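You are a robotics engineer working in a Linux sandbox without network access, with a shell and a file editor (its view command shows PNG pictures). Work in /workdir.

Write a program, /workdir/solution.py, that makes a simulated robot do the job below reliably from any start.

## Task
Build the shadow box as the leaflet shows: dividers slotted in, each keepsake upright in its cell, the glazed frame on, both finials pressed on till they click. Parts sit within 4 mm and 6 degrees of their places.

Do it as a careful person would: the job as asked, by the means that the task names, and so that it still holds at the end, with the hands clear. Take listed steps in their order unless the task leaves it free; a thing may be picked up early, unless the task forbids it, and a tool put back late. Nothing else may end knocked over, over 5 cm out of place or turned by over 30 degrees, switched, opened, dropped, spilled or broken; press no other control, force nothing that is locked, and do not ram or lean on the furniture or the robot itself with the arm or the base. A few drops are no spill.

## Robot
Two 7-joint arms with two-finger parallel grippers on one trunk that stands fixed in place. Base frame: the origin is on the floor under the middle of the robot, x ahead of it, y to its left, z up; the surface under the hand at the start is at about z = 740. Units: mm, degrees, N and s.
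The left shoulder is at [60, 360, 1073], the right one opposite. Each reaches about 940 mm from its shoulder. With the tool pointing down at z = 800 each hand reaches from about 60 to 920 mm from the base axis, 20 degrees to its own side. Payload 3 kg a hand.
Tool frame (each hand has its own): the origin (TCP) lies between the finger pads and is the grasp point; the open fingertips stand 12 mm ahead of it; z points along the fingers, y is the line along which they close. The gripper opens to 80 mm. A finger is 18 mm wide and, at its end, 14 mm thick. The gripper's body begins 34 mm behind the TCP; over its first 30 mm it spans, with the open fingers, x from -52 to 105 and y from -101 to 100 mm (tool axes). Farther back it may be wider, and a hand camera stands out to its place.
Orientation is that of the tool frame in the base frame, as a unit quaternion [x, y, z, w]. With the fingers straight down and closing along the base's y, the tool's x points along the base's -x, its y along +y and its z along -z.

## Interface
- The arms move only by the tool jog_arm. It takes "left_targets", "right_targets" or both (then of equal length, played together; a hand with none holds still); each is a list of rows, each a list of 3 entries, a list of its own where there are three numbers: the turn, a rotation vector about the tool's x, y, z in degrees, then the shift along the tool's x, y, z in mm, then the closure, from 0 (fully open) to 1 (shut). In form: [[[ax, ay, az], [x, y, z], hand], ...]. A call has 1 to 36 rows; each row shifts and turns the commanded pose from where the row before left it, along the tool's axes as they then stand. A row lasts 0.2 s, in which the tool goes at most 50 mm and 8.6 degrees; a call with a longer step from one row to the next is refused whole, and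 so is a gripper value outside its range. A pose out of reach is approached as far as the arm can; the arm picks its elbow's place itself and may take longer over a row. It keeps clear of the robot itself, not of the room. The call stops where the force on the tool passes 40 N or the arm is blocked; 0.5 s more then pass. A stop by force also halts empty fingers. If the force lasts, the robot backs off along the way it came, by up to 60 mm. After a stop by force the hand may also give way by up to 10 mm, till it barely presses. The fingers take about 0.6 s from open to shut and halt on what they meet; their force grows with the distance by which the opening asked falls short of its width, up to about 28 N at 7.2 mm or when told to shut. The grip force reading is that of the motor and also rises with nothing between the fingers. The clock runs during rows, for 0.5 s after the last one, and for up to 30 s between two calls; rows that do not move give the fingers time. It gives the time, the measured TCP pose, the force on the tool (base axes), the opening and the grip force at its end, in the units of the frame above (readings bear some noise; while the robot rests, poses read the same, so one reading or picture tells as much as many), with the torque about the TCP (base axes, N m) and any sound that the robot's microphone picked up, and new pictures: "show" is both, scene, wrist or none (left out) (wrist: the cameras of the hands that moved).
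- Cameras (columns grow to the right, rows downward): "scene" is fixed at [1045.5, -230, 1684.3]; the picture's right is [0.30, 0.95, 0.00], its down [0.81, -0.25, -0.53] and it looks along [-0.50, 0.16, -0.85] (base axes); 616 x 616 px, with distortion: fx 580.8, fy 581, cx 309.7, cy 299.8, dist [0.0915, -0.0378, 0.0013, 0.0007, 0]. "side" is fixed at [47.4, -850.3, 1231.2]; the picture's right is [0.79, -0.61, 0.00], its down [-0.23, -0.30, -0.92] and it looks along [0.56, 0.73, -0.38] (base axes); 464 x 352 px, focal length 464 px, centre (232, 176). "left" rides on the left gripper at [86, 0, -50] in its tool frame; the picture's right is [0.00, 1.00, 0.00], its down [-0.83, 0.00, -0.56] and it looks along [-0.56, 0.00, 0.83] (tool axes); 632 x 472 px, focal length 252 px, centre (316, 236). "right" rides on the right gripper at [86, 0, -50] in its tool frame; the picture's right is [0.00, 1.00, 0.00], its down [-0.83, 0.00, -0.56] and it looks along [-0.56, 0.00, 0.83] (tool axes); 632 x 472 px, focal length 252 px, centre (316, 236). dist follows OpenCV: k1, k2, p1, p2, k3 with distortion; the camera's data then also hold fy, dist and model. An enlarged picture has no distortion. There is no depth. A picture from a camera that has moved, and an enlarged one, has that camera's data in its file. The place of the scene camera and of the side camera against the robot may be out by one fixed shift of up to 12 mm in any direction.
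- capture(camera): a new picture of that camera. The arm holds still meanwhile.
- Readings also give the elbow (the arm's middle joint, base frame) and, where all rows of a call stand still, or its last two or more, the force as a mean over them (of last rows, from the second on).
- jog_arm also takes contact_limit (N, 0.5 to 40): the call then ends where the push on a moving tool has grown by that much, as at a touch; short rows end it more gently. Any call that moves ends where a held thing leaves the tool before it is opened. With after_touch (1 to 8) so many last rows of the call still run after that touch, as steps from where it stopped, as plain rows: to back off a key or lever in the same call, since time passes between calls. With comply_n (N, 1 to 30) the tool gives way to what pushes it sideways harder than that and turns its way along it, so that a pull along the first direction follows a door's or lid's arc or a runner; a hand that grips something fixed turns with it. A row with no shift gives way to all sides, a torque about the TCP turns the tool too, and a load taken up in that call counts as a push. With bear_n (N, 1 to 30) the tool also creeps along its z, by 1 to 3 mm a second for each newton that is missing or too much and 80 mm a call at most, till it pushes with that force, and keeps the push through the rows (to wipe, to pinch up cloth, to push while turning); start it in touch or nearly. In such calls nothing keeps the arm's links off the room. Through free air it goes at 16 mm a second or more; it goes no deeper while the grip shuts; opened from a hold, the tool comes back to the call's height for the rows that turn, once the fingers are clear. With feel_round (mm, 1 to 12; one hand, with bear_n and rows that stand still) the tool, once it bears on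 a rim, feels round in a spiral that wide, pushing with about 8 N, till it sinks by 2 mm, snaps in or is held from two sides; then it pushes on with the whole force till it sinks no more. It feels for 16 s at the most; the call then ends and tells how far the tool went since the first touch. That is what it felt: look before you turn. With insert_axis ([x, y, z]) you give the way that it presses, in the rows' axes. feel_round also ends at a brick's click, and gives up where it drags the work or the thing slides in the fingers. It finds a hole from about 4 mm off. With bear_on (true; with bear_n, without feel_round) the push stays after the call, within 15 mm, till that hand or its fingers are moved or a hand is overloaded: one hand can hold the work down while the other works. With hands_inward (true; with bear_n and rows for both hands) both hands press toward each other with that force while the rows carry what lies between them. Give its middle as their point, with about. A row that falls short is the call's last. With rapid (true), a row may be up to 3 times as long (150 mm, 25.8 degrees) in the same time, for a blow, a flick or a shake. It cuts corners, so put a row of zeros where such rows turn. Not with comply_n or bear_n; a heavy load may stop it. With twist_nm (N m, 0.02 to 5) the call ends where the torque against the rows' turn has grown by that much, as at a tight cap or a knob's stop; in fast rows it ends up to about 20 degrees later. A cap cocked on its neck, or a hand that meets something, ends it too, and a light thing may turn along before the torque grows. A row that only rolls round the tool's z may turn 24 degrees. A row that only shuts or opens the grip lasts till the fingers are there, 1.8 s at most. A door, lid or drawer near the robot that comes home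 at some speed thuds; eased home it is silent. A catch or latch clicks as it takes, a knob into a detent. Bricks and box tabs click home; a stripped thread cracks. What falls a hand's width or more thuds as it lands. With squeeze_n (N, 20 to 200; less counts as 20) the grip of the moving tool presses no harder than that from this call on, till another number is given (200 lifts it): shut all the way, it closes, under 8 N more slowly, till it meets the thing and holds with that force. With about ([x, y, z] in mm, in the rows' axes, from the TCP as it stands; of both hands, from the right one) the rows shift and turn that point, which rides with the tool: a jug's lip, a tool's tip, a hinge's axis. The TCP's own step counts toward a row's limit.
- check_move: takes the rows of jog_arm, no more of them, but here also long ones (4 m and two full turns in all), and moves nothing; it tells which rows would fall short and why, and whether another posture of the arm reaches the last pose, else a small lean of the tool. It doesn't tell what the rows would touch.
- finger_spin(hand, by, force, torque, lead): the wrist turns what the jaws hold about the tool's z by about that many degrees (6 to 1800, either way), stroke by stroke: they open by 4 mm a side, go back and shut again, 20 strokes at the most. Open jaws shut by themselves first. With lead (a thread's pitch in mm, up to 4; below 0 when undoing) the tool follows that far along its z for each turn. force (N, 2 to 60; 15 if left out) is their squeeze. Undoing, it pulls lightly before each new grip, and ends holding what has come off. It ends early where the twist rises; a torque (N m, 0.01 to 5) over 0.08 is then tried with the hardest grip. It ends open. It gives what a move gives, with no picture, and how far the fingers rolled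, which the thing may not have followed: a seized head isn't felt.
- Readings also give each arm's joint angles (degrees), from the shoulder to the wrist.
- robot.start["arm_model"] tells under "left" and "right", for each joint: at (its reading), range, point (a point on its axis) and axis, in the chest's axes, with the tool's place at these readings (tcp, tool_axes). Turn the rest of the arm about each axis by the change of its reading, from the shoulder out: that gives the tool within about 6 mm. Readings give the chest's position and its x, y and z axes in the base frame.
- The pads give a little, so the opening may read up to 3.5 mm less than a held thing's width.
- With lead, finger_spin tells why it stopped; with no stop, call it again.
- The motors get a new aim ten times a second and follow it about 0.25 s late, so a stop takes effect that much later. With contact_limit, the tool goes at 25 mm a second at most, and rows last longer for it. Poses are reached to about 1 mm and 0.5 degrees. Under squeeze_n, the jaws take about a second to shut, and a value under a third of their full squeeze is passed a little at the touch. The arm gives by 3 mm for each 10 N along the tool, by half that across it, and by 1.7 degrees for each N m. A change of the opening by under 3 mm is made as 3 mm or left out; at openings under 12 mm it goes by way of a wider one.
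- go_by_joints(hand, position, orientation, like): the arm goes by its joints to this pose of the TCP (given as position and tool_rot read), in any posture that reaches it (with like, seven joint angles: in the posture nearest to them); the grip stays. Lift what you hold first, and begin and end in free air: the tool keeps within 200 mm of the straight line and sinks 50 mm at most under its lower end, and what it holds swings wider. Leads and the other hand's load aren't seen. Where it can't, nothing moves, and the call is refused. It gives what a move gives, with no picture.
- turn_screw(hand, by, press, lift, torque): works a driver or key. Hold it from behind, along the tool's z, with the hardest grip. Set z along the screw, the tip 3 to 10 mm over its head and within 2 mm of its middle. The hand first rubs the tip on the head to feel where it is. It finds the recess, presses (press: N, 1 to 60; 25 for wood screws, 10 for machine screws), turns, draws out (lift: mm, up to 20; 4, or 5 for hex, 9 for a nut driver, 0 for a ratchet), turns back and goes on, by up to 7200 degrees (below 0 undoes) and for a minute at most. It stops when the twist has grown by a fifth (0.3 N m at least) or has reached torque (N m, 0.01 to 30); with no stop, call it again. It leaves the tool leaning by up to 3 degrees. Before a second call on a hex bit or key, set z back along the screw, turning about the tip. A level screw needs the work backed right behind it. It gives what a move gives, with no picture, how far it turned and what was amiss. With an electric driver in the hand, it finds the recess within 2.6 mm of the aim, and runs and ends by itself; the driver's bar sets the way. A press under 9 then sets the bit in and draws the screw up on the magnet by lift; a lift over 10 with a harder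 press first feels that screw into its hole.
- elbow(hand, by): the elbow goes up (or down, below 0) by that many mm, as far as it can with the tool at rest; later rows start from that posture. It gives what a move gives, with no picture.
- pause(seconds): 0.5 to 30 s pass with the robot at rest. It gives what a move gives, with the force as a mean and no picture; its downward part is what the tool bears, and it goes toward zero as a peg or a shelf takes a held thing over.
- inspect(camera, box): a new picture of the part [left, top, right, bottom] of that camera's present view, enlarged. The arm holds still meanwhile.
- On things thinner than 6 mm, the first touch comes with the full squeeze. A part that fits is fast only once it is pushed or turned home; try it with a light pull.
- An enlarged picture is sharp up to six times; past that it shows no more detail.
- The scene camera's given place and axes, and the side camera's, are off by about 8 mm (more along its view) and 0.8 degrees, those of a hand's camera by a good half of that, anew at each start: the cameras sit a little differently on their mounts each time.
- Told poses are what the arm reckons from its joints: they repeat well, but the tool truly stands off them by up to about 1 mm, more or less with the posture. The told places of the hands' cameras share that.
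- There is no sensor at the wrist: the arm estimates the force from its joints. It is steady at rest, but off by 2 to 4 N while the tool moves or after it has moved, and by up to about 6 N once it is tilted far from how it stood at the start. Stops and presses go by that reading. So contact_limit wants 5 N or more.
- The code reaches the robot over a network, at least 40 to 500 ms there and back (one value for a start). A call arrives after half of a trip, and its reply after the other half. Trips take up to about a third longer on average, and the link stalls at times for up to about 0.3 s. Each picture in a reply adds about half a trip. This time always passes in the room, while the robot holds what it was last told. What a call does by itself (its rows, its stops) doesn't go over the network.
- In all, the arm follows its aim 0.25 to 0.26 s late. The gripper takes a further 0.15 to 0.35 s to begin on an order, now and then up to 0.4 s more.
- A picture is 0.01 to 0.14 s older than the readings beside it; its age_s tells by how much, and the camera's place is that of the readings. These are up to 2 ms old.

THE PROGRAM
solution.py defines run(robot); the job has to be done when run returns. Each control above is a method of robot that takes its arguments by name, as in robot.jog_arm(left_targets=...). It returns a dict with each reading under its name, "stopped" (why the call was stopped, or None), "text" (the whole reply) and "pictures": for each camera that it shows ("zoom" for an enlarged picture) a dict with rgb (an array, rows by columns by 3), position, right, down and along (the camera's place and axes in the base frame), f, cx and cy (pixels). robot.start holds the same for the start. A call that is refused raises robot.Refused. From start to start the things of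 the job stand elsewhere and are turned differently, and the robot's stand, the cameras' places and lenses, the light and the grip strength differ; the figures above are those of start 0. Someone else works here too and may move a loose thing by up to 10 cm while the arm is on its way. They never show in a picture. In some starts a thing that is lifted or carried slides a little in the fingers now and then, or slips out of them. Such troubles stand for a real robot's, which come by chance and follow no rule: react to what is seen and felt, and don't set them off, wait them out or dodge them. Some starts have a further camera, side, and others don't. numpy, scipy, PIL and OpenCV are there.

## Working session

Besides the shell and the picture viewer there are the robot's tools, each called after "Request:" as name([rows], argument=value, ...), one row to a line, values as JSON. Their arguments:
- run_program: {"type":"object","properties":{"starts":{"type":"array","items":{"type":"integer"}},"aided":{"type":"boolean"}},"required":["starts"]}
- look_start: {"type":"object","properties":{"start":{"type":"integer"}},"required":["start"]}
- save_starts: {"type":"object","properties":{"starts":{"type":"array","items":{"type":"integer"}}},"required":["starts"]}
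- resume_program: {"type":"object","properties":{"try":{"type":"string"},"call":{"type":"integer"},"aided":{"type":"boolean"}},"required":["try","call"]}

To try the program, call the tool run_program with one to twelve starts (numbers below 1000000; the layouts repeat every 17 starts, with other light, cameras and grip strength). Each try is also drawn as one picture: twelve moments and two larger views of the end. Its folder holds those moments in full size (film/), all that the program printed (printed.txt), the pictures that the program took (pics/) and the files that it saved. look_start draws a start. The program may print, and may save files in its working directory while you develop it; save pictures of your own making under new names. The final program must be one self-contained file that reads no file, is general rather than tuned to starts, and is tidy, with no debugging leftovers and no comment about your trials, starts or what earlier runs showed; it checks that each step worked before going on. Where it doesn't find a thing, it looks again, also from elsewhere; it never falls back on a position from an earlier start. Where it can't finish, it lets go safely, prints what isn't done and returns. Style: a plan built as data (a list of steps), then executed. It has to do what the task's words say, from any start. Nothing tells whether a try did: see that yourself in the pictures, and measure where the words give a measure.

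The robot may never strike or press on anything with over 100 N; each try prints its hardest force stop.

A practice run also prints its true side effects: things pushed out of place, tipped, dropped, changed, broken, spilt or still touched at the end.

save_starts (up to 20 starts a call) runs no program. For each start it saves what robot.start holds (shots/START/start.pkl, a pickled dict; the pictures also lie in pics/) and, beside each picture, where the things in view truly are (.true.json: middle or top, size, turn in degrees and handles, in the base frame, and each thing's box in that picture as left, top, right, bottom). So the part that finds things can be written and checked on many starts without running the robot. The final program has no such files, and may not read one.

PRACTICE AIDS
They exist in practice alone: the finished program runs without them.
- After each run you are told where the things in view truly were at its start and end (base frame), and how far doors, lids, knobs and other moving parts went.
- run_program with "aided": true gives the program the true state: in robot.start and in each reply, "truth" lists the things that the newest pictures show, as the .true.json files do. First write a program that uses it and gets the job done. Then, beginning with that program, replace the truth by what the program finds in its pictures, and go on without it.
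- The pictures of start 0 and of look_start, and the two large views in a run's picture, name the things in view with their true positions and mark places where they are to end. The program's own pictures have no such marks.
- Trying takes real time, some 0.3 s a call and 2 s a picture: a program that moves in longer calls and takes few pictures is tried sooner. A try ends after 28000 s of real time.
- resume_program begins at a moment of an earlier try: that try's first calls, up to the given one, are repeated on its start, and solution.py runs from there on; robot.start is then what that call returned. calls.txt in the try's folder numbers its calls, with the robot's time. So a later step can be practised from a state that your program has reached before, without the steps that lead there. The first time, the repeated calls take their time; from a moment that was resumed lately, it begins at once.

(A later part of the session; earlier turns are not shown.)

Request:
run_program(starts=[313,314,315,308], aided=true)

```text
start 313: the program ran to its end; ended at 965 s after 675 calls; force stops 13, the hardest at 40 N; side effects: none; picture: runs/080_start313/film.png
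truly, at the start (base frame, mm): shadow box case middle [600.0, 0.0, 774.0], turned -90.0 degrees; long teal divider middle [594.0, 270.0, 766.0], turned -90.0 degrees; short yellow divider middle [662.0, 270.0, 766.0], turned -90.0 degrees; long teal divider middle [628.0, 270.0, 766.0], turned -90.0 degrees; short yellow divider middle [696.0, 270.0, 766.0], turned -90.0 degrees; red cotton reel middle [370.0, 57.0, 756.0], turned -87.0 degrees; white watch face middle [380.0, 293.0, 752.0], turned 73.0 degrees; tiny green ink bottle middle [418.0, 224.0, 760.0], turned -129.0 degrees; orange toadstool middle [433.0, 172.0, 761.0], turned 165.0 degrees; pink cast rose middle [386.0, -335.0, 757.0], turned 98.0 degrees; blue thimble middle [581.0, 446.0, 749.0], turned -1.0 degrees; gold cog middle [646.0, -167.0, 754.0], turned 123.0 degrees; purple china knob middle [510.0, -146.0, 759.0], turned -110.0 degrees; small brown nest middle [523.0, 155.0, 760.0], turned -89.0 degrees; glazed gold frame middle [649.0, -356.0, 754.0], turned -158.0 degrees; black finial middle [427.0, -181.0, 756.0], turned -141.0 degrees
truly, at the end (base frame, mm): shadow box case middle [600.0, 0.0, 774.0], turned -90.0 degrees; long teal divider middle [594.0, 270.0, 766.0], turned -90.0 degrees; short yellow divider middle [662.0, 270.0, 766.0], turned -90.0 degrees; long teal divider middle [628.0, 270.0, 766.0], turned -90.0 degrees; short yellow divider middle [696.0, 270.0, 766.0], turned -90.0 degrees; red cotton reel middle [371.0, 57.0, 756.0], turned -86.0 degrees; white watch face middle [381.0, 294.0, 752.0], turned 77.0 degrees; tiny green ink bottle middle [419.0, 224.0, 761.0], turned -120.0 degrees; orange toadstool middle [433.0, 172.0, 761.0], turned 165.0 degrees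; pink cast rose middle [386.0, -335.0, 757.0], turned 98.0 degrees; blue thimble middle [581.0, 446.0, 749.0], turned -1.0 degrees; gold cog middle [646.0, -167.0, 754.0], turned 123.0 degrees; purple china knob middle [510.0, -146.0, 759.0], turned -110.0 degrees; small brown nest middle [523.0, 155.0, 760.0], turned -89.0 degrees; glazed gold frame middle [649.0, -356.0, 754.0], turned -158.0 degrees; black finial middle [427.0, -181.0, 756.0], turned -141.0 degrees
813s cpu 20s n 675 {17.5: (25, 5, 0, 13.3, 18.9), 18.7: (25, 0, 1, 13.3, 13.7), 19.5: (25, 0, 0, 12.9, 13.7)}

start 314: the program ran to its end; ended at 1029 s after 675 calls; force stops 12, the hardest at 44 N; side effects: none; picture: runs/080_start314/film.png
truly, at the start (base frame, mm): shadow box case middle [650.0, -50.0, 774.0], turned -90.0 degrees; long teal divider middle [644.0, 220.0, 766.0], turned -90.0 degrees; short yellow divider middle [712.0, 220.0, 766.0], turned -90.0 degrees; long teal divider middle [678.0, 220.0, 766.0], turned -90.0 degrees; short yellow divider middle [746.0, 220.0, 766.0], turned -90.0 degrees; red cotton reel middle [426.0, 29.0, 758.0], turned -137.0 degrees; white watch face middle [541.0, 235.0, 753.0], turned 14.0 degrees; tiny green ink bottle middle [466.0, 187.0, 760.0], turned -132.0 degrees; orange toadstool middle [497.0, 108.0, 761.0], turned -108.0 degrees; pink cast rose middle [436.0, -288.0, 757.0], turned -119.0 degrees; blue thimble middle [457.0, 273.0, 759.0], turned -120.0 degrees; gold cog middle [419.0, -114.0, 750.0], turned 152.0 degrees; purple china knob middle [447.0, -52.0, 759.0], turned -89.0 degrees; small brown nest middle [493.0, 326.0, 760.0], turned 117.0 degrees; glazed gold frame middle [638.0, -349.0, 754.0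], turned -4.0 degrees; black finial middle [425.0, -336.0, 748.0], turned 60.0 degrees
truly, at the end (base frame, mm): shadow box case middle [650.0, -50.0, 774.0], turned -90.0 degrees; long teal divider middle [644.0, 220.0, 766.0], turned -90.0 degrees; short yellow divider middle [712.0, 220.0, 766.0], turned -90.0 degrees; long teal divider middle [678.0, 220.0, 766.0], turned -90.0 degrees; short yellow divider middle [746.0, 220.0, 766.0], turned -90.0 degrees; red cotton reel middle [427.0, 30.0, 757.0], turned -131.0 degrees; white watch face middle [541.0, 235.0, 753.0], turned 14.0 degrees; tiny green ink bottle middle [467.0, 187.0, 761.0], turned -130.0 degrees; orange toadstool middle [497.0, 108.0, 761.0], turned -108.0 degrees; pink cast rose middle [436.0, -288.0, 757.0], turned -119.0 degrees; blue thimble middle [457.0, 273.0, 759.0], turned -120.0 degrees; gold cog middle [419.0, -114.0, 750.0], turned 153.0 degrees; purple china knob middle [447.0, -52.0, 759.0], turned -89.0 degrees; small brown nest middle [493.0, 326.0, 760.0], turned 117.0 degrees; glazed gold frame middle [638.0, -349.0, 754.0], turned -4.0 degrees; black finial middle [425.0, -336.0, 748.0], turned 60.0 degrees
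798s cpu 20s n 675 {17.5: (25, 7, 1, 13.4, 19.6), 18.7: (25, 1, 0, 12.9, 13.7), 19.5: (25, 0, 0, 12.9, 13.7)}

start 315: the program ran to its end; ended at 1244 s after 698 calls; force stops 7, the hardest at 70 N; side effects: none; picture: runs/080_start315/film.png
truly, at the start (base frame, mm): shadow box case middle [649.0, 0.0, 774.0], turned -90.0 degrees; long teal divider middle [644.0, 270.0, 766.0], turned -90.0 degrees; short yellow divider middle [712.0, 270.0, 766.0], turned -90.0 degrees; long teal divider middle [678.0, 270.0, 766.0], turned -90.0 degrees; short yellow divider middle [746.0, 270.0, 766.0], turned -90.0 degrees; red cotton reel middle [490.0, -70.0, 760.0], turned -90.0 degrees; white watch face middle [501.0, 303.0, 753.0], turned 93.0 degrees; tiny green ink bottle middle [540.0, 395.0, 760.0], turned 80.0 degrees; orange toadstool middle [659.0, 403.0, 761.0], turned 79.0 degrees; pink cast rose middle [420.0, -25.0, 749.0], turned 149.0 degrees; blue thimble middle [422.0, 164.0, 751.0], turned -88.0 degrees; gold cog middle [444.0, 62.0, 754.0], turned 139.0 degrees; purple china knob middle [463.0, -167.0, 759.0], turned 104.0 degrees; small brown nest middle [481.0, 200.0, 760.0], turned 103.0 degrees; glazed gold frame middle [660.0, -275.0, 754.0], turned -90.0 degrees; black finial middle [613.0, -130.0, 756.0], turned 179.0 degrees
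truly, at the end (base frame, mm): shadow box case middle [650.0, 0.0, 774.0], turned -90.0 degrees; long teal divider middle [644.0, 270.0, 766.0], turned -90.0 degrees; short yellow divider middle [712.0, 270.0, 766.0], turned -90.0 degrees; long teal divider middle [678.0, 270.0, 766.0], turned -90.0 degrees; short yellow divider middle [746.0, 270.0, 766.0], turned -90.0 degrees; red cotton reel middle [490.0, -70.0, 760.0], turned -90.0 degrees; white watch face middle [501.0, 303.0, 753.0], turned 93.0 degrees; tiny green ink bottle middle [540.0, 396.0, 761.0], turned 74.0 degrees; orange toadstool middle [659.0, 403.0, 761.0], turned 79.0 degrees; pink cast rose middle [418.0, -25.0, 749.0], turned 149.0 degrees; blue thimble middle [422.0, 164.0, 751.0], turned -88.0 degrees; gold cog middle [444.0, 62.0, 754.0], turned 139.0 degrees; purple china knob middle [463.0, -167.0, 759.0], turned 104.0 degrees; small brown nest middle [481.0, 200.0, 760.0], turned 103.0 degrees; glazed gold frame middle [660.0, -275.0, 754.0], turned -90.0 degrees; black finial middle [613.0, -130.0, 756.0], turned 179.0 degrees
945s cpu 22s n 698 21:right camera did not make out case; {17.5: (25, 1, 1, 13.3, 13.7), 18.7: (25, 2, 0, 12.9, 13.7), 19.5: (25, 1, 0, 12.9, 13.7)}

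start 308: the program ran to its end; ended at 1041 s after 676 calls; force stops 5, the hardest at 40 N; side effects: none; picture: runs/080_start308/film.png
truly, at the start (base frame, mm): shadow box case middle [600.0, 0.0, 774.0], turned -90.0 degrees; long teal divider middle [594.0, 270.0, 766.0], turned -90.0 degrees; short yellow divider middle [662.0, 270.0, 766.0], turned -90.0 degrees; long teal divider middle [628.0, 270.0, 766.0], turned -90.0 degrees; short yellow divider middle [696.0, 270.0, 766.0], turned -90.0 degrees; red cotton reel middle [404.0, -351.0, 760.0], turned -147.0 degrees; white watch face middle [506.0, 202.0, 753.0], turned 19.0 degrees; tiny green ink bottle middle [416.0, -81.0, 760.0], turned 164.0 degrees; orange toadstool middle [456.0, 298.0, 761.0], turned -46.0 degrees; pink cast rose middle [375.0, 9.0, 753.0], turned 77.0 degrees; blue thimble middle [372.0, 206.0, 751.0], turned -144.0 degrees; gold cog middle [440.0, 70.0, 754.0], turned -90.0 degrees; purple china knob middle [468.0, -182.0, 759.0], turned -120.0 degrees; small brown nest middle [374.0, 139.0, 756.0], turned -35.0 degrees; glazed gold frame middle [610.0, -275.0, 754.0], turned -90.0 degrees; black finial middle [437.0, -275.0, 756.0], turned 143.0 degrees
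truly, at the end (base frame, mm): shadow box case middle [600.0, 0.0, 774.0], turned -90.0 degrees; long teal divider middle [594.0, 270.0, 766.0], turned -90.0 degrees; short yellow divider middle [662.0, 270.0, 766.0], turned -90.0 degrees; long teal divider middle [628.0, 270.0, 766.0], turned -90.0 degrees; short yellow divider middle [696.0, 270.0, 766.0], turned -90.0 degrees; red cotton reel middle [404.0, -351.0, 760.0], turned -147.0 degrees; white watch face middle [506.0, 202.0, 753.0], turned 19.0 degrees; tiny green ink bottle middle [417.0, -81.0, 761.0], turned 166.0 degrees; orange toadstool middle [456.0, 298.0, 761.0], turned -46.0 degrees; pink cast rose middle [376.0, 8.0, 753.0], turned 77.0 degrees; blue thimble middle [372.0, 206.0, 751.0], turned -144.0 degrees; gold cog middle [440.0, 70.0, 754.0], turned -90.0 degrees; purple china knob middle [468.0, -182.0, 759.0], turned -120.0 degrees; small brown nest middle [374.0, 139.0, 757.0], turned -36.0 degrees; glazed gold frame middle [610.0, -275.0, 754.0], turned -90.0 degrees; black finial middle [437.0, -275.0, 756.0], turned 143.0 degrees
845s cpu 20s n 676 {17.5: (25, 3, 0, 13.3, 18.9), 18.7: (25, 0, 1, 12.8, 13.7), 19.5: (25, 1, 0, 12.8, 13.7)}
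```

```bash
cd /workdir; ls; ls src; wc -l src/*; grep -n "BOTTLE" src/*.py | head -20
```

```text
dev
final_063.py
final_075.py
pics
runs
shots
solution.py
src
src_075
start0
truth_all.txt
view
p0_head.py
p1_geometry.py
p2_things.py
p3_vision.py
p4_round.py
p5_search.py
p6_arm.py
p7_scene.py
p8_looking.py
p9_build.py
    16 src/p0_head.py
    83 src/p1_geometry.py
   257 src/p2_things.py
   199 src/p3_vision.py
   132 src/p4_round.py
   101 src/p5_search.py
   158 src/p6_arm.py
   332 src/p7_scene.py
   380 src/p8_looking.py
   411 src/p9_build.py
  2069 total
src/p2_things.py:193:BOTTLE = Round('ink bottle', (17.5, 13.5), (7, 26), [(GREEN, 12, 12)],
src/p2_things.py:243:    Step('stand_in', BOTTLE, 66, 58, 6),
```

```bash
cd /workdir; ls -d runs/080_*; for d in runs/080_*; do echo $d; grep -c "passed its limit" $d/log.txt; done; cat dev/mk.py
```

```text
runs/080_start308
runs/080_start313
runs/080_start314
runs/080_start315
runs/080_start308
10
runs/080_start313
19
runs/080_start314
20
runs/080_start315
12
"""mk.py [final] | [run:first:last[:call] ...]: assemble solution.py"""
import sys, glob, pickle, re
import numpy as np
s = ''.join(open(n).read() for n in sorted(glob.glob('/workdir/src/p*.py')))
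if sys.argv[1:] != ['final']:
    d = open('/workdir/dev/log.py').read(); R = []
    for spec in sys.argv[1:]:
        run, first, last, *call = spec.split(':'); first, last = int(first), int(last)
        states = pickle.load(open(f'/workdir/runs/{run}/states.pkl', 'rb'))['states']; n, st = states[first]; n = int(call[0]) if call else n
        line = [l for l in open(f'/workdir/runs/{run}/calls.txt') if re.match(rf'\s*{n}\b', l)][0]; print(run, 'resume at call', n, '|', line.strip()[:70])
        R.append((np.array([float(re.findall(r'\d+\.\d+', line)[0])]), first, last, n, st, states.get(13, (0, st))[1]['things'][15][0]))
    if R: d = d.replace('#RESUME#', f'RESUME = {pickle.dumps(R)!r}')
    s += d
open('/workdir/solution.py', 'w').write(s); compile(s, 'solution.py', 'exec')
```

```bash
cd /workdir; cat src/p0_head.py src/p1_geometry.py src/p2_things.py
```

```text
"""Build the shadow box: dividers, keepsakes, glazed frame, finials.

The hand cameras are calibrated on the empty case, every part is found by laying a model of
its shape and colour on the pictures, and each step of PLAN is checked before the next begins.
Units: mm, degrees, N.
"""
import contextlib
import itertools
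import math
from dataclasses import dataclass

import cv2
import numpy as np
from scipy.ndimage import gaussian_filter, uniform_filter1d
from scipy.optimize import minimize

# ---------------------------------------------------------------- geometry

X, Y, Z = np.eye(3)
SIDES = np.array([-1, 1])
CIRCLE = np.array([(math.cos(a), math.sin(a), 0) for a in np.radians(np.arange(0, 360, 15))])
SPHERE = np.vstack([np.roll(CIRCLE, k, axis=1) for k in range(3)])


def unit(vector):
    return np.asarray(vector, float) / max(np.linalg.norm(vector), 1e-9)


def turn(vector):
    """The rotation matrix of a rotation vector in degrees."""
    return cv2.Rodrigues(np.radians(np.asarray(vector, float)))[0]


def angle_between(a, b):
    return math.degrees(math.acos(np.clip(unit(a) @ unit(b), -1, 1)))


def heading(vector):
    return math.degrees(math.atan2(vector[1], vector[0]))


def swing(a, b):
    """The rotation vector that takes direction a to direction b by the shortest way."""
    axis = np.cross(a, b)
    return (unit(axis) if np.linalg.norm(axis) > 1e-9 else X) * angle_between(a, b)


def wrapped(angle, middle=0.0, period=360.0):
    return (angle - middle + period / 2) % period - period / 2 + middle


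def corners(xs, ys, zs):
    return np.array(list(itertools.product(xs, ys, zs)), float)


class Pose:
    """A rigid placement. Calling it maps points, `@` chains two of them."""

    def __init__(self, p=(0, 0, 0), R=np.eye(3)):
        self.p, self.R = np.array(p, float), R

    @classmethod
    def level(cls, x, y, z, yaw):
        return cls((x, y, z), turn(Z * yaw))

    def __call__(self, points):
        return np.asarray(points, float) @ self.R.T + self.p

    def __matmul__(self, other):
        return Pose(self(other.p), self.R @ other.R)

    @property
    def inverse(self):
        return Pose(-self.p @ self.R, self.R.T)

    @property
    def yaw(self):
        return heading(self.R[:, 0])

    @property
    def tilt(self):
        return angle_between(self.R[:, 2], Z)

    def shifted(self, shift):
        return Pose(self.p + shift, self.R)

    def at_height(self, z):
        return Pose((*self.p[:2], z), self.R)

    def nudged(self, change):
        """Shifted (first three numbers) and turned (last three) in its own axes."""
        return self @ Pose(change[:3], turn(change[3:]))


def pointing_down(yaw=0.0, lean=0.0):
    """Tool axes with the fingers down; with lean they point ahead, away from the camera's side."""
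    return turn(Z * yaw) @ turn(Y * -lean) @ np.diag([-1.0, 1.0, -1.0])


# ---------------------------------------------------------------- the things

TABLE_Z, MAT_Z, RACK_Z = 740.0, 748.0, 753.0
FLOOR, GLASS = 6.0, 2.6     # over the undersides of the case and of the frame
FINGERTIP = 12.0    # ahead of the TCP


@dataclass(frozen=True)
class Paint:
    """A colour: hue, chroma and log2 brightness against the surroundings, each with its spread."""

    hue: tuple
    chroma: tuple
    light: tuple

    def misfit(self, colours):
        along, across, light = np.moveaxis(colours @ turn(Z * self.hue[0]), -1, 0)
        return (((along - self.chroma[0]) / self.chroma[1]) ** 2 + (across / self.width) ** 2
                + ((light - self.light[0]) / self.light[1]) ** 2)

    @property
    def width(self):
        return 0.02 + max(self.chroma) * math.radians(self.hue[1])

    def match(self, colours):
        return ramp(self.misfit(colours), 12, 4)

    def density(self, colours):
        return (1 + self.misfit(colours) / 10) ** -6.5 / (15 * self.width * self.chroma[1] * self.light[1])


GREEN = Paint((134, 6), (0.43, 0.11), (-0.4, 0.5))
LEAF = Paint((86, 5), (0.37, 0.07), (0.0, 0.5))
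BLUE = Paint((223, 5), (0.52, 0.12), (0.1, 0.5))
PURPLE = Paint((272, 4), (0.46, 0.1), (0.15, 0.45))
PINK = Paint((347, 7), (0.44, 0.11), (0.4, 0.5))
ORANGE = Paint((22, 2), (0.72, 0.07), (0.6, 0.45))
RED = Paint((2, 3), (0.63, 0.07), (-0.2, 0.6))
TAN = Paint((28, 2), (0.45, 0.07), (0.3, 0.5))
BROWN = Paint((25, 4), (0.35, 0.09), (-0.4, 0.4))
GOLD = Paint((38, 3), (0.70, 0.09), (0.0, 0.7))
EGG = Paint((198, 5), (0.21, 0.04), (0.7, 0.45))
WHITE = Paint((10, 25), (0.055, 0.05), (0.8, 0.25))
CREAM = Paint((27, 8), (0.14, 0.04), (0.3, 0.45))
SILVER = Paint((25, 15), (0.05, 0.08), (-0.4, 0.4))
BLACK = Paint((10, 15), (0.05, 0.06), (-1.8, 0.45))
BLACKER_THAN_SHADE = Paint((10, 15), (0.06, 0.07), (-2.0, 0.3))
TEAL = Paint((181, 5), (0.44, 0.09), (-0.1, 0.6))
YELLOW = Paint((39, 2), (0.72, 0.06), (0.1, 0.6))
GILT = Paint((38, 2), (0.61, 0.06), (0.2, 0.6))
GREY = Paint((30, 45), (-0.04, 0.09), (0.0, 0.7))
DARK = Paint((0, 45), (0.04, 0.1), (-1.8, 0.45))


@dataclass(frozen=True)
class Grip:
    """A way to hold a thing: the tool's pose in the thing's axes, and the opening that it reads."""

    pose: Pose
    width: float
    cost: float = 0
    improvised: bool = False    # it suits the thing only as that lies now, and its width is a guess


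def strung(corner_points):
    """Points close together along the lines from each of these to the next."""
    ends = np.array(corner_points, float)
    return np.vstack([ends[:1], *(np.linspace(a, b, math.ceil(np.linalg.norm(a - b) / 2) + 1)[1:]
                                  for a, b in zip(ends, ends[1:]))])


@dataclass(eq=False)
class Round:
    """A kind of thing turned about its upright axis; its origin is the middle of its foot."""

    name: str
    hold: tuple         # height of the fingertips, and the opening there, when held from above
    waist: tuple        # height and opening at the part by which it is held when it lies
    marks: list         # (paint, radius, height) of discs that tell it from afar
    layers: list        # (paint, outline as (radius, height) pairs) of convex layers, lowest first
    catches = ()

    def __post_init__(self):
        self.paints, outlines = zip(*self.layers)
        self.pieces = [(number, self.rings(outline)) for number, outline in enumerate(outlines, 1)]
        self.points, self.solids = np.vstack([self.rings(strung(outline)) for outline in outlines]), []
        self.height, self.foot = self.points[:, 2].max(), outlines[0][0][0]
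        self.middle = Z * self.height / 2
        self.radius = np.linalg.norm(self.points - self.middle, axis=1).max()
        self.turns = [Pose.level(0, 0, 0, yaw) for yaw in range(0, 360, 18)]
        sidesteps = (0, 3.5, -3.5) if self.foot < 9 else (0,)     # the fingers are wider than such a thing
        self.grips = sorted((self.grip(self.hold[0] + 3 + abs(lean) / 12, self.hold[1], lean, 3,
                                       abs(lean) / 3 + abs(aside) / 2, aside)
                             for lean in range(-40, 41, 8) for aside in sidesteps), key=lambda grip: grip.cost)
        self.turning_grips = [self.grip(*self.waist, side * lean, depth, 3 * (6 - depth))
                              for depth in (6, 3) for lean in range(30, 180, 8) for side in SIDES]
        hull = cv2.convexHull(np.vstack([*outlines, [(0, 0), (0, self.height)]]).astype(np.float32))[:, 0]
        sides = [end - start for start, end in zip(hull, np.roll(hull, -1, 0)) if start[0] + end[0] > 0]
        self.rests = [abs(heading(side)) for side in sides if np.linalg.norm(side) > 3.9]   # tilts at which it can lie
        # Upside down, it goes from one hand to another that faces it and closes crosswise.
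        crosswise = Grip(Pose.level(0, 0, 0, 90) @ self.grips[0].pose, self.hold[1])
        self.relays = [(self.grip(*part, lean, 4, cost), crosswise) for lean in (180, 162, -162)
                       for part, cost in ((self.waist, 0), ((1.5, 2 * self.foot - 1), 30))]
        self.offers = [turn(X * side * 90) @ turn(Z * yaw) for side in SIDES for yaw in (90, -90)]

    @staticmethod
    def rings(outline):
        return np.vstack([CIRCLE * radius + Z * height for radius, height in outline])

    @staticmethod
    def grip(height, width, lean, depth, cost=0, aside=0):
        R = pointing_down(0, lean)
        return Grip(Pose(X * aside + Z * height - R[:, 2] * (FINGERTIP - depth), R), width, cost)

    def lying(self, middle, axis):
        """The pose that puts its middle there and its upright axis along `axis`."""
        R = turn(Z * heading(axis)) @ turn(Y * angle_between(axis, Z))
        return Pose(middle - R @ self.middle, R)


@dataclass(eq=False)
class Box:
    """A kind of rectangular thing; its origin is the middle of its underside, x its long way."""

    name: str
    paint: Paint
    tint: tuple             # weights of red, green and blue by which it stands out
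    outside: tuple          # half length, half width and the two heights of the edges that show
    inside: tuple = None    # the same for its hollow
    studs: tuple = ()       # tops of what sticks out of it
    grips: tuple = ()
    catches = relays = offers = ()

    def __post_init__(self):
        self.half, self.height = np.array(self.outside[:2]), self.outside[3]
        self.middle = Z * self.height / 2
        self.turns = [Pose(), Pose.level(0, 0, 0, 180)]
        (x, y), heights = self.half, (0, self.height)
        self.hull = corners(x * SIDES, y * SIDES, heights)
        self.solids, self.paints, self.radius = [self.hull], [self.paint], np.hypot(x, y) + 1
        if self.inside:
            self.solids = [corners(side * np.array(xs), side * np.array(ys), heights) for side in SIDES
                           for xs, ys in (((-x, x), (self.inside[1], y)), ((self.inside[0], x), (-y, y)))]
        self.pieces = [(1, solid) for solid in self.solids]
        self.tumbles = [0 * Z, *(axis * side * 20 for axis in (X, Y) for side in SIDES)]
        rims = [strung(solid[[1, 3, 7, 5, 1]]) for solid in self.solids]
        self.points = np.vstack([*rims, *(CIRCLE * 3 + stud for stud in self.studs), self.hull])


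class Divider(Box):
    """A strip on edge, with two notches that open to its top or its foot."""

    def __init__(self, name, paint, tint, half_length, notch, open_at, catches):
        super().__init__(name, paint, tint, (half_length, 2, 0, 27))
        self.catches = catches      # heights over its seat at which it enters slots
        self.flat = Box(name, paint, tint, (half_length, 13.5, 0, 4))
        self.crest = Box(name, paint, tint, (half_length, 2, 27, 27))
        self.tumbles = [X * roll for roll in range(0, 180, 36)]
        teeth = (notch + 2.5, half_length), (2.5 - notch, notch - 2.5), (-half_length, -notch - 2.5)
        self.pieces = [(1, corners(xs, (-2, 2), (13.5, open_at))) for xs in teeth]
        self.pieces.append((1, corners(half_length * SIDES, (-2, 2), (13.5, 27 - open_at))))
        self.grips = sorted((self.by_faces(x, yaw, lean) for x in (0, 16, -16, 56, -56) for yaw in (0, 180)
                             for lean in (0, 10, -10, 20, -20)), key=lambda grip: grip.cost)
        # Lying flat, it is taken by its edges at one end, and the other hand takes the other end.
        self.relays = [(self.by_edges(x, side * (90 + askew), depth), self.by_faces(x - 130, 0, 0))
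                       for x in (74, 60) for side in SIDES for askew in (0, 15, -15, 30, -30) for depth in (1, 3, 6)]
        self.offers = [turn(Z * yaw) @ turn(X * roll) for yaw in (90, -90) for roll in (45, -45)]

    @staticmethod
    def by_faces(x, yaw, lean):
        return Grip(Pose((x, 0, 25), pointing_down(yaw, lean)), 3.5, abs(x) / 6 + abs(lean) / 2)

    def by_edges(self, x, roll, depth):
        R = turn(X * roll) @ pointing_down(180)
        askew = math.radians(abs(abs(roll) - 90))
        beyond = depth + 13.5 * math.sin(askew)
        pose = Pose(self.middle + X * x + R[:, 2] * (beyond - FINGERTIP), R)
        return Grip(pose, 27 * math.cos(askew) + 4 * math.sin(askew) - 1, 30 * askew + 6 / depth + (74 - x) / 7)


FRAME_GRIPS = [Grip(Pose((x, y, 16.8), pointing_down(yaw + flip)), 15.6, cost)
               for x, y, yaw, cost in ((0, 91, 0, 0), (103, 0, 90, 12)) for flip in (0, 180)]
RING = np.array([0, 105.5, 4])

MAT = Box('mat', GREY, (-1, 0, 1), (420, 170, 8, 8))
RACK = Box('rack', BROWN, (1, 0, -1), (65, 70, 0, 16))
CASE = Box('case', DARK, (-0.33, -0.33, -0.33), (108.6, 96.65, 0.5, 34), (96.7, 84.8, 6.7, 33.8),
           studs=((-103, 0, 53), (103, 0, 53), RING))
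FRAME = Box('glazed frame', GILT, (0.5, 0.5, -1), (110.7, 98.7, 11.6, 11.6), (95, 83, 11.6, 11.6), grips=FRAME_GRIPS)
LONG_DIVIDER = Divider('long divider', TEAL, (-1, 0.5, 0.5), 100, 33, 27, catches=(28,))
SHORT_DIVIDER = Divider('short divider', YELLOW, (0.3, 0.7, -1), 88, 29, 0, catches=(28, 11.5))

BOTTLE = Round('ink bottle', (17.5, 13.5), (7, 26), [(GREEN, 12, 12)],
               [(GREEN, [(13.3, 0), (13.5, 13.5), (7, 17)]), (GREEN, [(7.3, 17), (7, 25)])])
WATCH = Round('watch face', (5, 34.8), (5, 34.8), [(WHITE, 16, 11)],
              [(SILVER, [(17.8, 0), (18, 9), (17, 11)]), (WHITE, [(16.3, 11)])])
REEL = Round('cotton reel', (18, 26.8), (12.5, 26.8), [(RED, 13, 4), (TAN, 13, 25)],
             [(TAN, [(14, 0), (14, 3)]), (RED, [(12.7, 3), (12.7, 22)]), (TAN, [(14, 22), (14, 25)])])
THIMBLE = Round('thimble', (10, 17.8), (9, 19), [(BLUE, 10, 10)], [(BLUE, [(10.5, 0), (9, 16), (5, 22)])])
ROSE = Round('rose', (9, 32.2), (9, 32.2), [(PINK, 15, 12)],
             [(LEAF, [(13, 0), (13, 3)]), (PINK, [(8, 3), (17, 10), (16, 14), (10, 17.5)])])
TOADSTOOL = Round('toadstool', (11, 31.2), (14, 31.2), [(ORANGE, 15, 17)],
                  [(CREAM, [(13, 0), (11.5, 3)]), (CREAM, [(7, 3), (7, 11)]),
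                   (ORANGE, [(7, 11), (15.5, 12), (16.5, 16), (13, 22.5), (6, 26)])])
NEST = Round('nest', (15, 14.6), (8, 36.6), [(EGG, 7, 19), (BROWN, 18, 10)],
             [(BROWN, [(15, 0), (19, 5), (18.5, 12.5)]), (EGG, [(8, 14), (8, 20), (4, 24)])])
KNOB = Round('china knob', (11, 28.5), (13.5, 28.5), [(PURPLE, 14, 15)],
             [(GOLD, [(11, 0), (11, 2), (6, 3)]), (GOLD, [(6, 3), (6, 9)]),
              (PURPLE, [(6, 9), (15, 10), (15, 17.5), (8, 22), (4, 23)])])
COG = Round('cog', (6, 14.8), (2, 35.6), [(GOLD, 16, 5)],
            [(GOLD, [(17.5, 0), (17.5, 4)]), (GOLD, [(7.5, 4), (7.5, 12)]), (GOLD, [(4, 12)])])
FINIAL = Round('finial', (3.5, 14), (5, 14), [(BLACKER_THAN_SHADE, 7, 7), (BLACK, 7, 7)],
               [(BLACK, [(7.5, 0), (7.5, 8), (6, 13), (2, 17)])])


# ---------------------------------------------------------------- the plan


@dataclass(frozen=True)
class Step:
    """One step of the leaflet. The place is in the case's axes: x from peg to peg, y to the ring."""

    action: str
    kind: object
    x: float
    y: float
    z: float
    yaw: float = 0

    @property
    def place(self):
        return Pose.level(self.x, self.y, self.z, self.yaw)

    def __str__(self):
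        return f"{self.action.replace('_', ' ')} the {self.kind.name} at ({self.x}, {self.y})"


PLAN = [
    Step('slot_in', LONG_DIVIDER, 0, 29, 6),
    Step('slot_in', LONG_DIVIDER, 0, -29, 6),
    Step('slot_in', SHORT_DIVIDER, 33, 0, 6, 90),
    Step('slot_in', SHORT_DIVIDER, -33, 0, 6, 90),
    Step('stand_in', BOTTLE, 66, 58, 6),
    Step('stand_in', WATCH, 0, 58, 6),
    Step('stand_in', REEL, -66, 58, 6),
    Step('stand_in', THIMBLE, 66, 0, 6),
    Step('stand_in', ROSE, 0, 0, 6),
    Step('stand_in', TOADSTOOL, -66, 0, 6),
    Step('stand_in', NEST, 66, -58, 6),
    Step('stand_in', KNOB, 0, -58, 6),
    Step('stand_in', COG, -66, -58, 6),
    Step('lay_on', FRAME, 0, 0, 34),
    Step('press_on', FINIAL, 103, 0, 46.5),
    Step('press_on', FINIAL, -103, 0, 46.5),
]
```

```bash
cd /workdir; cat src/p9_build.py
```

```text
# ---------------------------------------------------------------- building

ATTEMPTS = 16   # moves and checks that one step may take
AMENDMENTS = 8  # times that parts are put right again
TOUCH = 7       # N at which a hand that feels its way stops
GIVE = 1.8      # by how much arm and pads yield before a thing slides


class Builder(Surveyor):
    """Carries out the steps. Each action moves the work on by one stage and tells if it is done."""

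    def __init__(self, robot):
        super().__init__(robot)
        self.todo, self.amendments = list(PLAN), 0

    def build(self):
        self.get_bearings()
        while self.todo:
            self.carry_out(self.todo[0])
            done = self.todo.pop(0)
            if any(step.action == 'lay_on' for step in (done, *self.todo[:1])):
                self.amend()

    def carry_out(self, step):
        scene = self.scene
        goal = (scene.case.pose @ step.place).p
        free = [part for part in scene.parts if part.kind is step.kind and not part.place]
        thing = min(free, key=lambda part: np.linalg.norm(part.middle - goal) if part.pose else np.inf)
        reason, setbacks = 'it did not come to rest in its place', 0
        for attempt in range(ATTEMPTS):
            try:
                if attempt and not self.covered():
                    self.examine(scene.landmark)
                self.examine(thing, 40 * (setbacks % 3))
                if getattr(self, step.action)(thing, step.place):
                    if step in PLAN:
                        thing.pose, thing.place = scene.case.pose @ step.place, step.place
                    return
            except Setback as setback:
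                reason, setbacks = str(setback), setbacks + 1
                self.let_go()
                thing.astray = True
        raise Setback(reason)

    def amend(self):
        """Just before and after the frame goes on: add the steps that bring shifted parts back."""
        scene, frame = self.scene, self.scene.frame
        self.examine(scene.landmark)
        built = [part for part in scene.parts if part.place]
        keepsakes = [part for part in built if isinstance(part.kind, Round)]
        shifts = np.array([self.shift_of(part, scene.landmark.views) for part in keepsakes])
        if frame.place:     # a small shift of them all is the frame's play on its pegs
            shifts -= np.clip(np.median(shifts, 0), -1.2, 1.2)
        strays = [part for part in built if isinstance(part.kind, Divider) and not self.still_slotted(part)]
        strays += [part for part, shift in zip(keepsakes, shifts) if np.linalg.norm(shift) > 3
                   and not (self.look_closely(part, 0) and self.stands(part, part.place, 3))]
        if strays and self.amendments == AMENDMENTS:
            print('Left out of place:', ', '.join(part.kind.name for part in strays))
        elif strays:
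            self.redo(strays)

    def redo(self, strays):
        scene, frame = self.scene, self.scene.frame
        self.amendments += 1
        steps = [step for step in PLAN if any(np.allclose(part.place.p, step.place.p) for part in strays)]
        for part in strays:
            part.place = None
        if frame.place:
            frame.place, home = None, scene.case.pose.inverse @ frame.home
            steps = [Step('take_off', FRAME, *home.p.round(), home.yaw), *steps, PLAN[scene.parts.index(frame)]]
        self.todo[:0] = steps

    def still_slotted(self, divider):
        """Whether the frame holds it in, or the latest views of the case show its crest."""
        crest = divider.pose(strung(corners(80 * SIDES, (0,), (divider.kind.height,))))
        shown = (view.sample(divider.kind.paint.match(view.colours(250)), view.project(crest))
                 for view in self.scene.case.views)
        return self.scene.under_glass(divider) or any(np.nan_to_num(match).mean() > 0.45 for match in shown)

    def covered(self):
        """Whether the case lies under a frame that is not yet known to be seated."""
        case, frame = self.scene.case, self.scene.frame
        return frame.pose and not frame.place and np.linalg.norm(frame.pose.p - case.pose.p) < 80

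    # ------------------------------------------------------------ the leaflet's actions

    def slot_in(self, divider, place):
        """Being longer than the hollow, a divider stands on the floor only if it is in its slots."""
        aside, above = self.misplacement(divider, place)
        if aside < 6 and above < 2.5:
            return True
        self.transfer(divider, place)
        return False

    def stand_in(self, keepsake, place):
        if self.stands(keepsake, place, 2.5):
            return True
        if not (self.stands(keepsake, place, 27) and not self.plan(keepsake, place) and self.slide(keepsake)):
            self.transfer(keepsake, place)
        return False

    def lay_on(self, frame, place):
        """Only with both pegs through its holes does the frame lie flat on the rim."""
        aside, above = self.misplacement(frame, place)
        if aside > 10 or above > 2.5:
            if self.covered() and frame.home:     # it may have shifted the case, which it now hides
                place = self.scene.case.pose.inverse @ frame.home
            self.transfer(frame, place)
            return False
        goal = self.scene.case.pose @ place
        frame.place = place
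        self.scene.update(frame, Pose.level(*frame.pose.p[:2], goal.p[2], wrapped(frame.pose.yaw, goal.yaw, 180)))
        return True

    def take_off(self, frame, place):
        if not self.covered():
            return True
        self.transfer(frame, place)
        return False

    def press_on(self, finial, place):
        aside, above = self.misplacement(finial, place)
        if aside > 6 or above > 4:
            self.transfer(finial, place)
            return False
        if not finial.clicked:
            finial.pose = Pose((self.scene.case.pose @ place).p)
            arm = self.touch(finial, self.choose(Planner(self.scene, finial).presses(self.arms)))
            clicks = arm.clicks
            for force in (20, 26, 30):
                if arm.clicks == clicks:
                    arm.move(arm.aim, rest=10, bear_n=force)
            self.back_off(arm)
            finial.clicked, finial.presses = arm.clicks > clicks, finial.presses + 1
        if not finial.clicked and finial.presses == 3:
            print('A finial is on its peg and pressed hard, but no click was heard.')
            return True
        return finial.clicked

    def stands(self, keepsake, place, tolerance):
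        aside, above = self.misplacement(keepsake, place)
        return aside < tolerance and above < 3 and keepsake.pose.tilt < 12

    def misplacement(self, thing, place):
        """By how much the thing is beside and above its place."""
        goal, kind = self.scene.case.pose @ place, thing.kind
        points = kind.hull if kind.solids else kind.middle[None]
        offsets = min(((thing.pose @ symmetry)(points) - goal(points) for symmetry in kind.turns),
                      key=np.linalg.norm)
        return np.linalg.norm(offsets[:, :2], axis=1).max(), np.abs(offsets[:, 2]).max()

    # ------------------------------------------------------------ from one place to another

    def feasible(self, transfer):
        """Whether the arms can follow the whole way."""
        arm = transfer.arm
        self.make_way_for(arm)
        way = [*self.way(arm, transfer.approach), transfer.pick, *self.way(arm, transfer.put, transfer.pick)]
        return arm.can_follow(way) and (not transfer.handed or self.feasible(transfer.handed))

    def choose(self, transfers):
        return next(filter(self.feasible, transfers[:30]), None)

    def plan(self, thing, place):
        """A transfer that takes the thing straight to its place, if there is one."""
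        kind, planner = thing.kind, Planner(self.scene, thing)
        goals = [(0, self.scene.case.pose @ place @ symmetry) for symmetry in kind.turns]
        if isinstance(kind, Box):
            return (self.choose(planner.best(self.arms, kind.grips, goals))
                    or self.choose(planner.relays(self.arms, goals)))
        if thing.pose.tilt < 45:
            return self.choose(planner.best(self.arms, kind.grips, goals, range(0, 28, 2)))
        return None

    def detours(self, thing, near):
        """Lists of transfers, the most useful first, that set the thing on the mat as nearly upright as can be."""
        kind, tilt, planner = thing.kind, thing.pose.tilt, Planner(self.scene, thing)
        if tilt < 45:
            yield planner.best(self.arms, kind.grips, planner.resting(near, [0]))
        if isinstance(kind, Round):
            if tilt > 125:
                yield planner.relays(self.arms, planner.resting(near, [0]))
            if tilt > 45:
                yield planner.best(self.arms, kind.turning_grips, planner.resting(thing.middle, range(-110, 111, 10)),
                                   range(0, 9, 2))
            yield planner.best(self.arms, planner.pinches(), planner.resting(thing.middle, [tilt]))

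    def transfer(self, thing, place):
        """Bring the thing to its place, or else to a spot from where that can be done."""
        case, transfer = self.scene.case, self.plan(thing, place)
        if not transfer:
            return self.set_aside(thing, (case.pose @ place).p * (1, 0.5, 1) - X * 150)
        arm = transfer.arm
        in_case = case.pose.inverse @ transfer.put @ transfer.grip.pose.inverse
        if not self.covered():
            # The same hand, turned the same way, shares its errors between looking and placing.
            self.look_closely(self.scene.landmark, arm.attitude(transfer.put)[3], [arm])
        self.pick_up(thing, transfer)
        self.carry(arm, case.pose @ in_case)
        if thing.kind is not FRAME:
            self.check_case(arm)
        clicks = arm.clicks
        self.set_down(arm, case.pose @ in_case, transfer.drop)
        thing.clicked = arm.clicks > clicks

    def set_aside(self, thing, near):
        transfer = next(filter(None, map(self.choose, self.detours(thing, near))), None)
        if transfer:
            goal = transfer.put @ transfer.grip.pose.inverse
            self.pick_up(thing, transfer)
            self.carry(transfer.arm, goal)
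            self.set_down(transfer.arm, goal, transfer.drop)
        elif not (isinstance(thing.kind, Round) and self.slide(thing)):
            raise Setback(f'no hand can get at the {thing.kind.name}')

    # ------------------------------------------------------------ taking

    def align(self, arm, goal):
        """Go to the goal, and again till the arm also reads that it is there."""
        for _ in range(4):
            error = arm.measured.inverse @ goal
            if np.linalg.norm(error(SPHERE * 50) - SPHERE * 50, axis=1).max() < 0.6:
                break
            if arm.aim is goal:
                arm.aim = arm.measured
            self.go(arm, goal, rest=3)
        arm.aim = goal

    @staticmethod
    def feel(arm, goal):
        """Go gently to the goal or till a touch; gives how far off the goal still is."""
        arm.move(goal, pace=3, contact_limit=TOUCH)
        return np.linalg.norm(arm.measured.p - goal.p)

    @staticmethod
    def back_off(arm):
        arm.move(arm.aim.shifted(Z * 35), pace=10, rest=2)
        arm.aim = arm.measured

    def pick_up(self, thing, transfer):
        if transfer.handed:
            return self.take_over(thing, transfer)
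        arm, thing.backdrop = transfer.arm, self.scene.landmark.views
        arm.width = transfer.opening
        self.travel(arm, transfer.approach)
        self.align(arm, arm.aim)
        self.check_unmoved(thing, arm)
        self.seize(thing, transfer)
        thing.home = thing.home or thing.pose
        self.go(arm, arm.aim.shifted(Z * 20), pace=8)

    def take_over(self, thing, transfer):
        """The other hand picks the thing up and holds it out; this one takes it from there."""
        giver, arm = transfer.handed.arm, transfer.arm
        self.pick_up(thing, transfer.handed)
        self.carry(giver, transfer.pick @ transfer.grip.pose.inverse)
        self.align(giver, giver.aim)
        arm.width = transfer.opening
        try:
            self.cross(arm, transfer.approach)
            self.align(arm, transfer.pick @ Pose(-Z * 35))
            self.seize(thing, transfer)
        except Setback:
            arm.move(transfer.approach)
            self.park(arm)
            raise
        arm.load.origin, giver.load = transfer.put, None
        giver.grip(transfer.handed.grip.width + 15)
        self.go(giver, giver.aim @ Pose(-Z * 90), pace=15)

    def seize(self, thing, transfer):
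        """Feel the way to the pick and close the fingers."""
        arm, grip, name = transfer.arm, transfer.grip, thing.kind.name
        if all(self.feel(arm, transfer.pick) > 3.5 for _ in range(2)):
            raise Setback(f'the fingers met something on their way to the {name}')
        arm.grip(0)
        if abs(arm.opening - grip.width) > min(10 if grip.improvised else 3.5, grip.width / 2):
            arm.grip(transfer.opening)
            raise Setback(f'the fingers missed the {name}')
        short = transfer.pick.inverse(arm.measured.p) * (1, 0, 1)
        arm.load = Load(thing, (grip.pose @ Pose(short)).inverse, arm.measured, arm.opening)

    def check_unmoved(self, thing, arm):
        """A last glance; it is left out where a closer look has just proved it wrong."""
        kind = thing.kind
        if thing.missed_at is not None and np.linalg.norm(thing.middle - thing.missed_at) < 2.5:
            return
        if isinstance(kind, Round):
            shift = self.shift_of(thing, [arm.look(thing.middle + SPHERE * 34)])
        elif thing.pose.tilt > 15:
            return
        else:
            pose, quality = fit_edges(kind, thing.pose, [arm.look()], 5, (2, 2, 0.01, 0.01, 0.01, 1))
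            shift = pose.p - thing.pose.p if quality > 0.2 else np.inf
        if np.linalg.norm(shift) > 4:
            thing.missed_at = thing.middle
            raise Setback(f'the {kind.name} has been moved')

    # ------------------------------------------------------------ setting down

    def carry(self, arm, goal):
        """Bring the held thing high over this pose."""
        self.travel(arm, self.aloft(arm, goal @ arm.load.pose.inverse), pace=30, spin=6)
        self.check_hold(arm)

    @staticmethod
    def check_hold(arm):
        if not arm.holds():
            raise Setback(f'the {arm.load.thing.kind.name} slipped')

    def check_case(self, arm):
        landmark = self.scene.landmark
        pose, quality = fit_edges(landmark.kind, landmark.pose, [arm.look()], 5, (2, 2, 1, 0.01, 0.01, 0.7),
                                  self.scene.guides(landmark))
        if quality < 0.2 or np.linalg.norm(pose.p - landmark.pose.p) > 4:
            raise Setback('the case has been moved')

    def set_down(self, arm, goal, drop):
        """Lower the held thing to this pose and let go."""
        thing = arm.load.thing
        seated = self.lower(arm, goal @ arm.load.pose.inverse, drop)
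        self.check_hold(arm)
        if not seated:
            raise Setback(f'the {thing.kind.name} would not go down')
        self.release(arm, arm.opening + Planner.RELEASE)
        thing.pose = thing.pose.shifted(-Z * drop)

    def lower(self, arm, put, drop=0):
        """Lower the loaded hand to this pose, feeling for the way where it is stopped; tells if it got there."""
        kind = arm.load.thing.kind
        slack = 12 if isinstance(kind, Round) and kind is not FINIAL else 5
        arm.move(self.aloft(arm, put))
        self.align(arm, put.shifted(Z * {FRAME: 22, FINIAL: 11}.get(kind, 31 - drop)))
        for height in kind.catches:
            self.sway_past(arm, put.shifted(Z * height), 1.6)
        for sway in (1.6, 2.8):
            if self.feel(arm, put.shifted(-Z)) < slack:
                return True
            self.sway_past(arm, put.at_height(arm.measured.p[2]), sway)
        return self.feel(arm, put.shifted(-Z)) < slack

    @staticmethod
    def sway_past(arm, pose, sway):
        """Sink slowly past this pose, swaying every way, so that edges find their slots and holes their pegs."""
        strokes = [pose.shifted(turn(Z * 150 * count) @ X * sway + Z * up)
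                   for count, up in enumerate(np.linspace(2.5, -2.5, 31))]
        arm.move(pose.shifted(Z * 2.5), *strokes, pose.shifted(-Z * 2.5), pace=sway, contact_limit=12)

    def release(self, arm, opening):
        load, arm.load = arm.load, None
        load.thing.pose, load.thing.astray = arm.measured @ load.pose, False
        arm.grip(opening)
        self.back_off(arm)

    def let_go(self):
        """Put back what a hand still holds, and lift the hands clear."""
        for arm in self.arms:
            if arm.holds():
                arm.move(*self.way(arm, arm.load.origin)[:2], pace=30)
                self.lower(arm, arm.load.origin)
                self.release(arm, arm.opening + 8)
            elif arm.load:
                lost = arm.measured @ arm.load.pose
                arm.load.thing.pose, arm.load = Pose.level(*lost.p[:2], MAT_Z, lost.yaw), None
            arm.move(self.aloft(arm, arm.aim))

    # ------------------------------------------------------------ with shut fingers

    def touch(self, thing, transfer):
        """Set shut fingers on the thing; gives the arm."""
        if not transfer:
            raise Setback(f'no hand can get at the {thing.kind.name}')
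        arm = transfer.arm
        arm.width = 0
        self.travel(arm, transfer.put.shifted(Z * 6))
        self.align(arm, arm.aim)
        if not arm.move(arm.aim.shifted(-Z * 14), pace=1.5, contact_limit=5):
            raise Setback(f'the {thing.kind.name} was not felt')
        return arm

    def slide(self, thing):
        """Take a thing to the middle of whichever cell it is in by pressing on it; tells if that could be tried."""
        cells = self.scene.case.pose([step.place.p for step in PLAN if step.action == 'stand_in'])
        *way, down = min(cells - thing.middle, key=np.linalg.norm)
        way, planner = np.array([*way, 0]), Planner(self.scene, thing)
        if not (2 < np.linalg.norm(way) < 27 and down > -20):
            return False
        nudges, presses = planner.nudges(self.arms, way)[:15], planner.presses(self.arms)[:15]
        transfer = self.choose(nudges + presses if thing.pose.tilt < 170 else presses + nudges)
        if transfer:
            arm = self.touch(thing, transfer)
            arm.move(arm.aim, arm.aim, arm.aim.shifted(way + unit(way) * GIVE), pace=1, rest=2, bear_n=6)
            thing.pose = thing.pose.shifted(way)
            self.back_off(arm)
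        return bool(transfer)


def run(robot):
    builder = Builder(robot)
    try:
        builder.build()
    except (Setback, robot.Refused) as trouble:
        print(f'Stopped: {trouble}. Not done:', '; '.join(map(str, builder.todo)))
    try:
        builder.let_go()
        for arm in builder.arms:
            builder.park(arm)
    except (Setback, robot.Refused) as trouble:
        print(f'The hands are not parked: {trouble}.')
```

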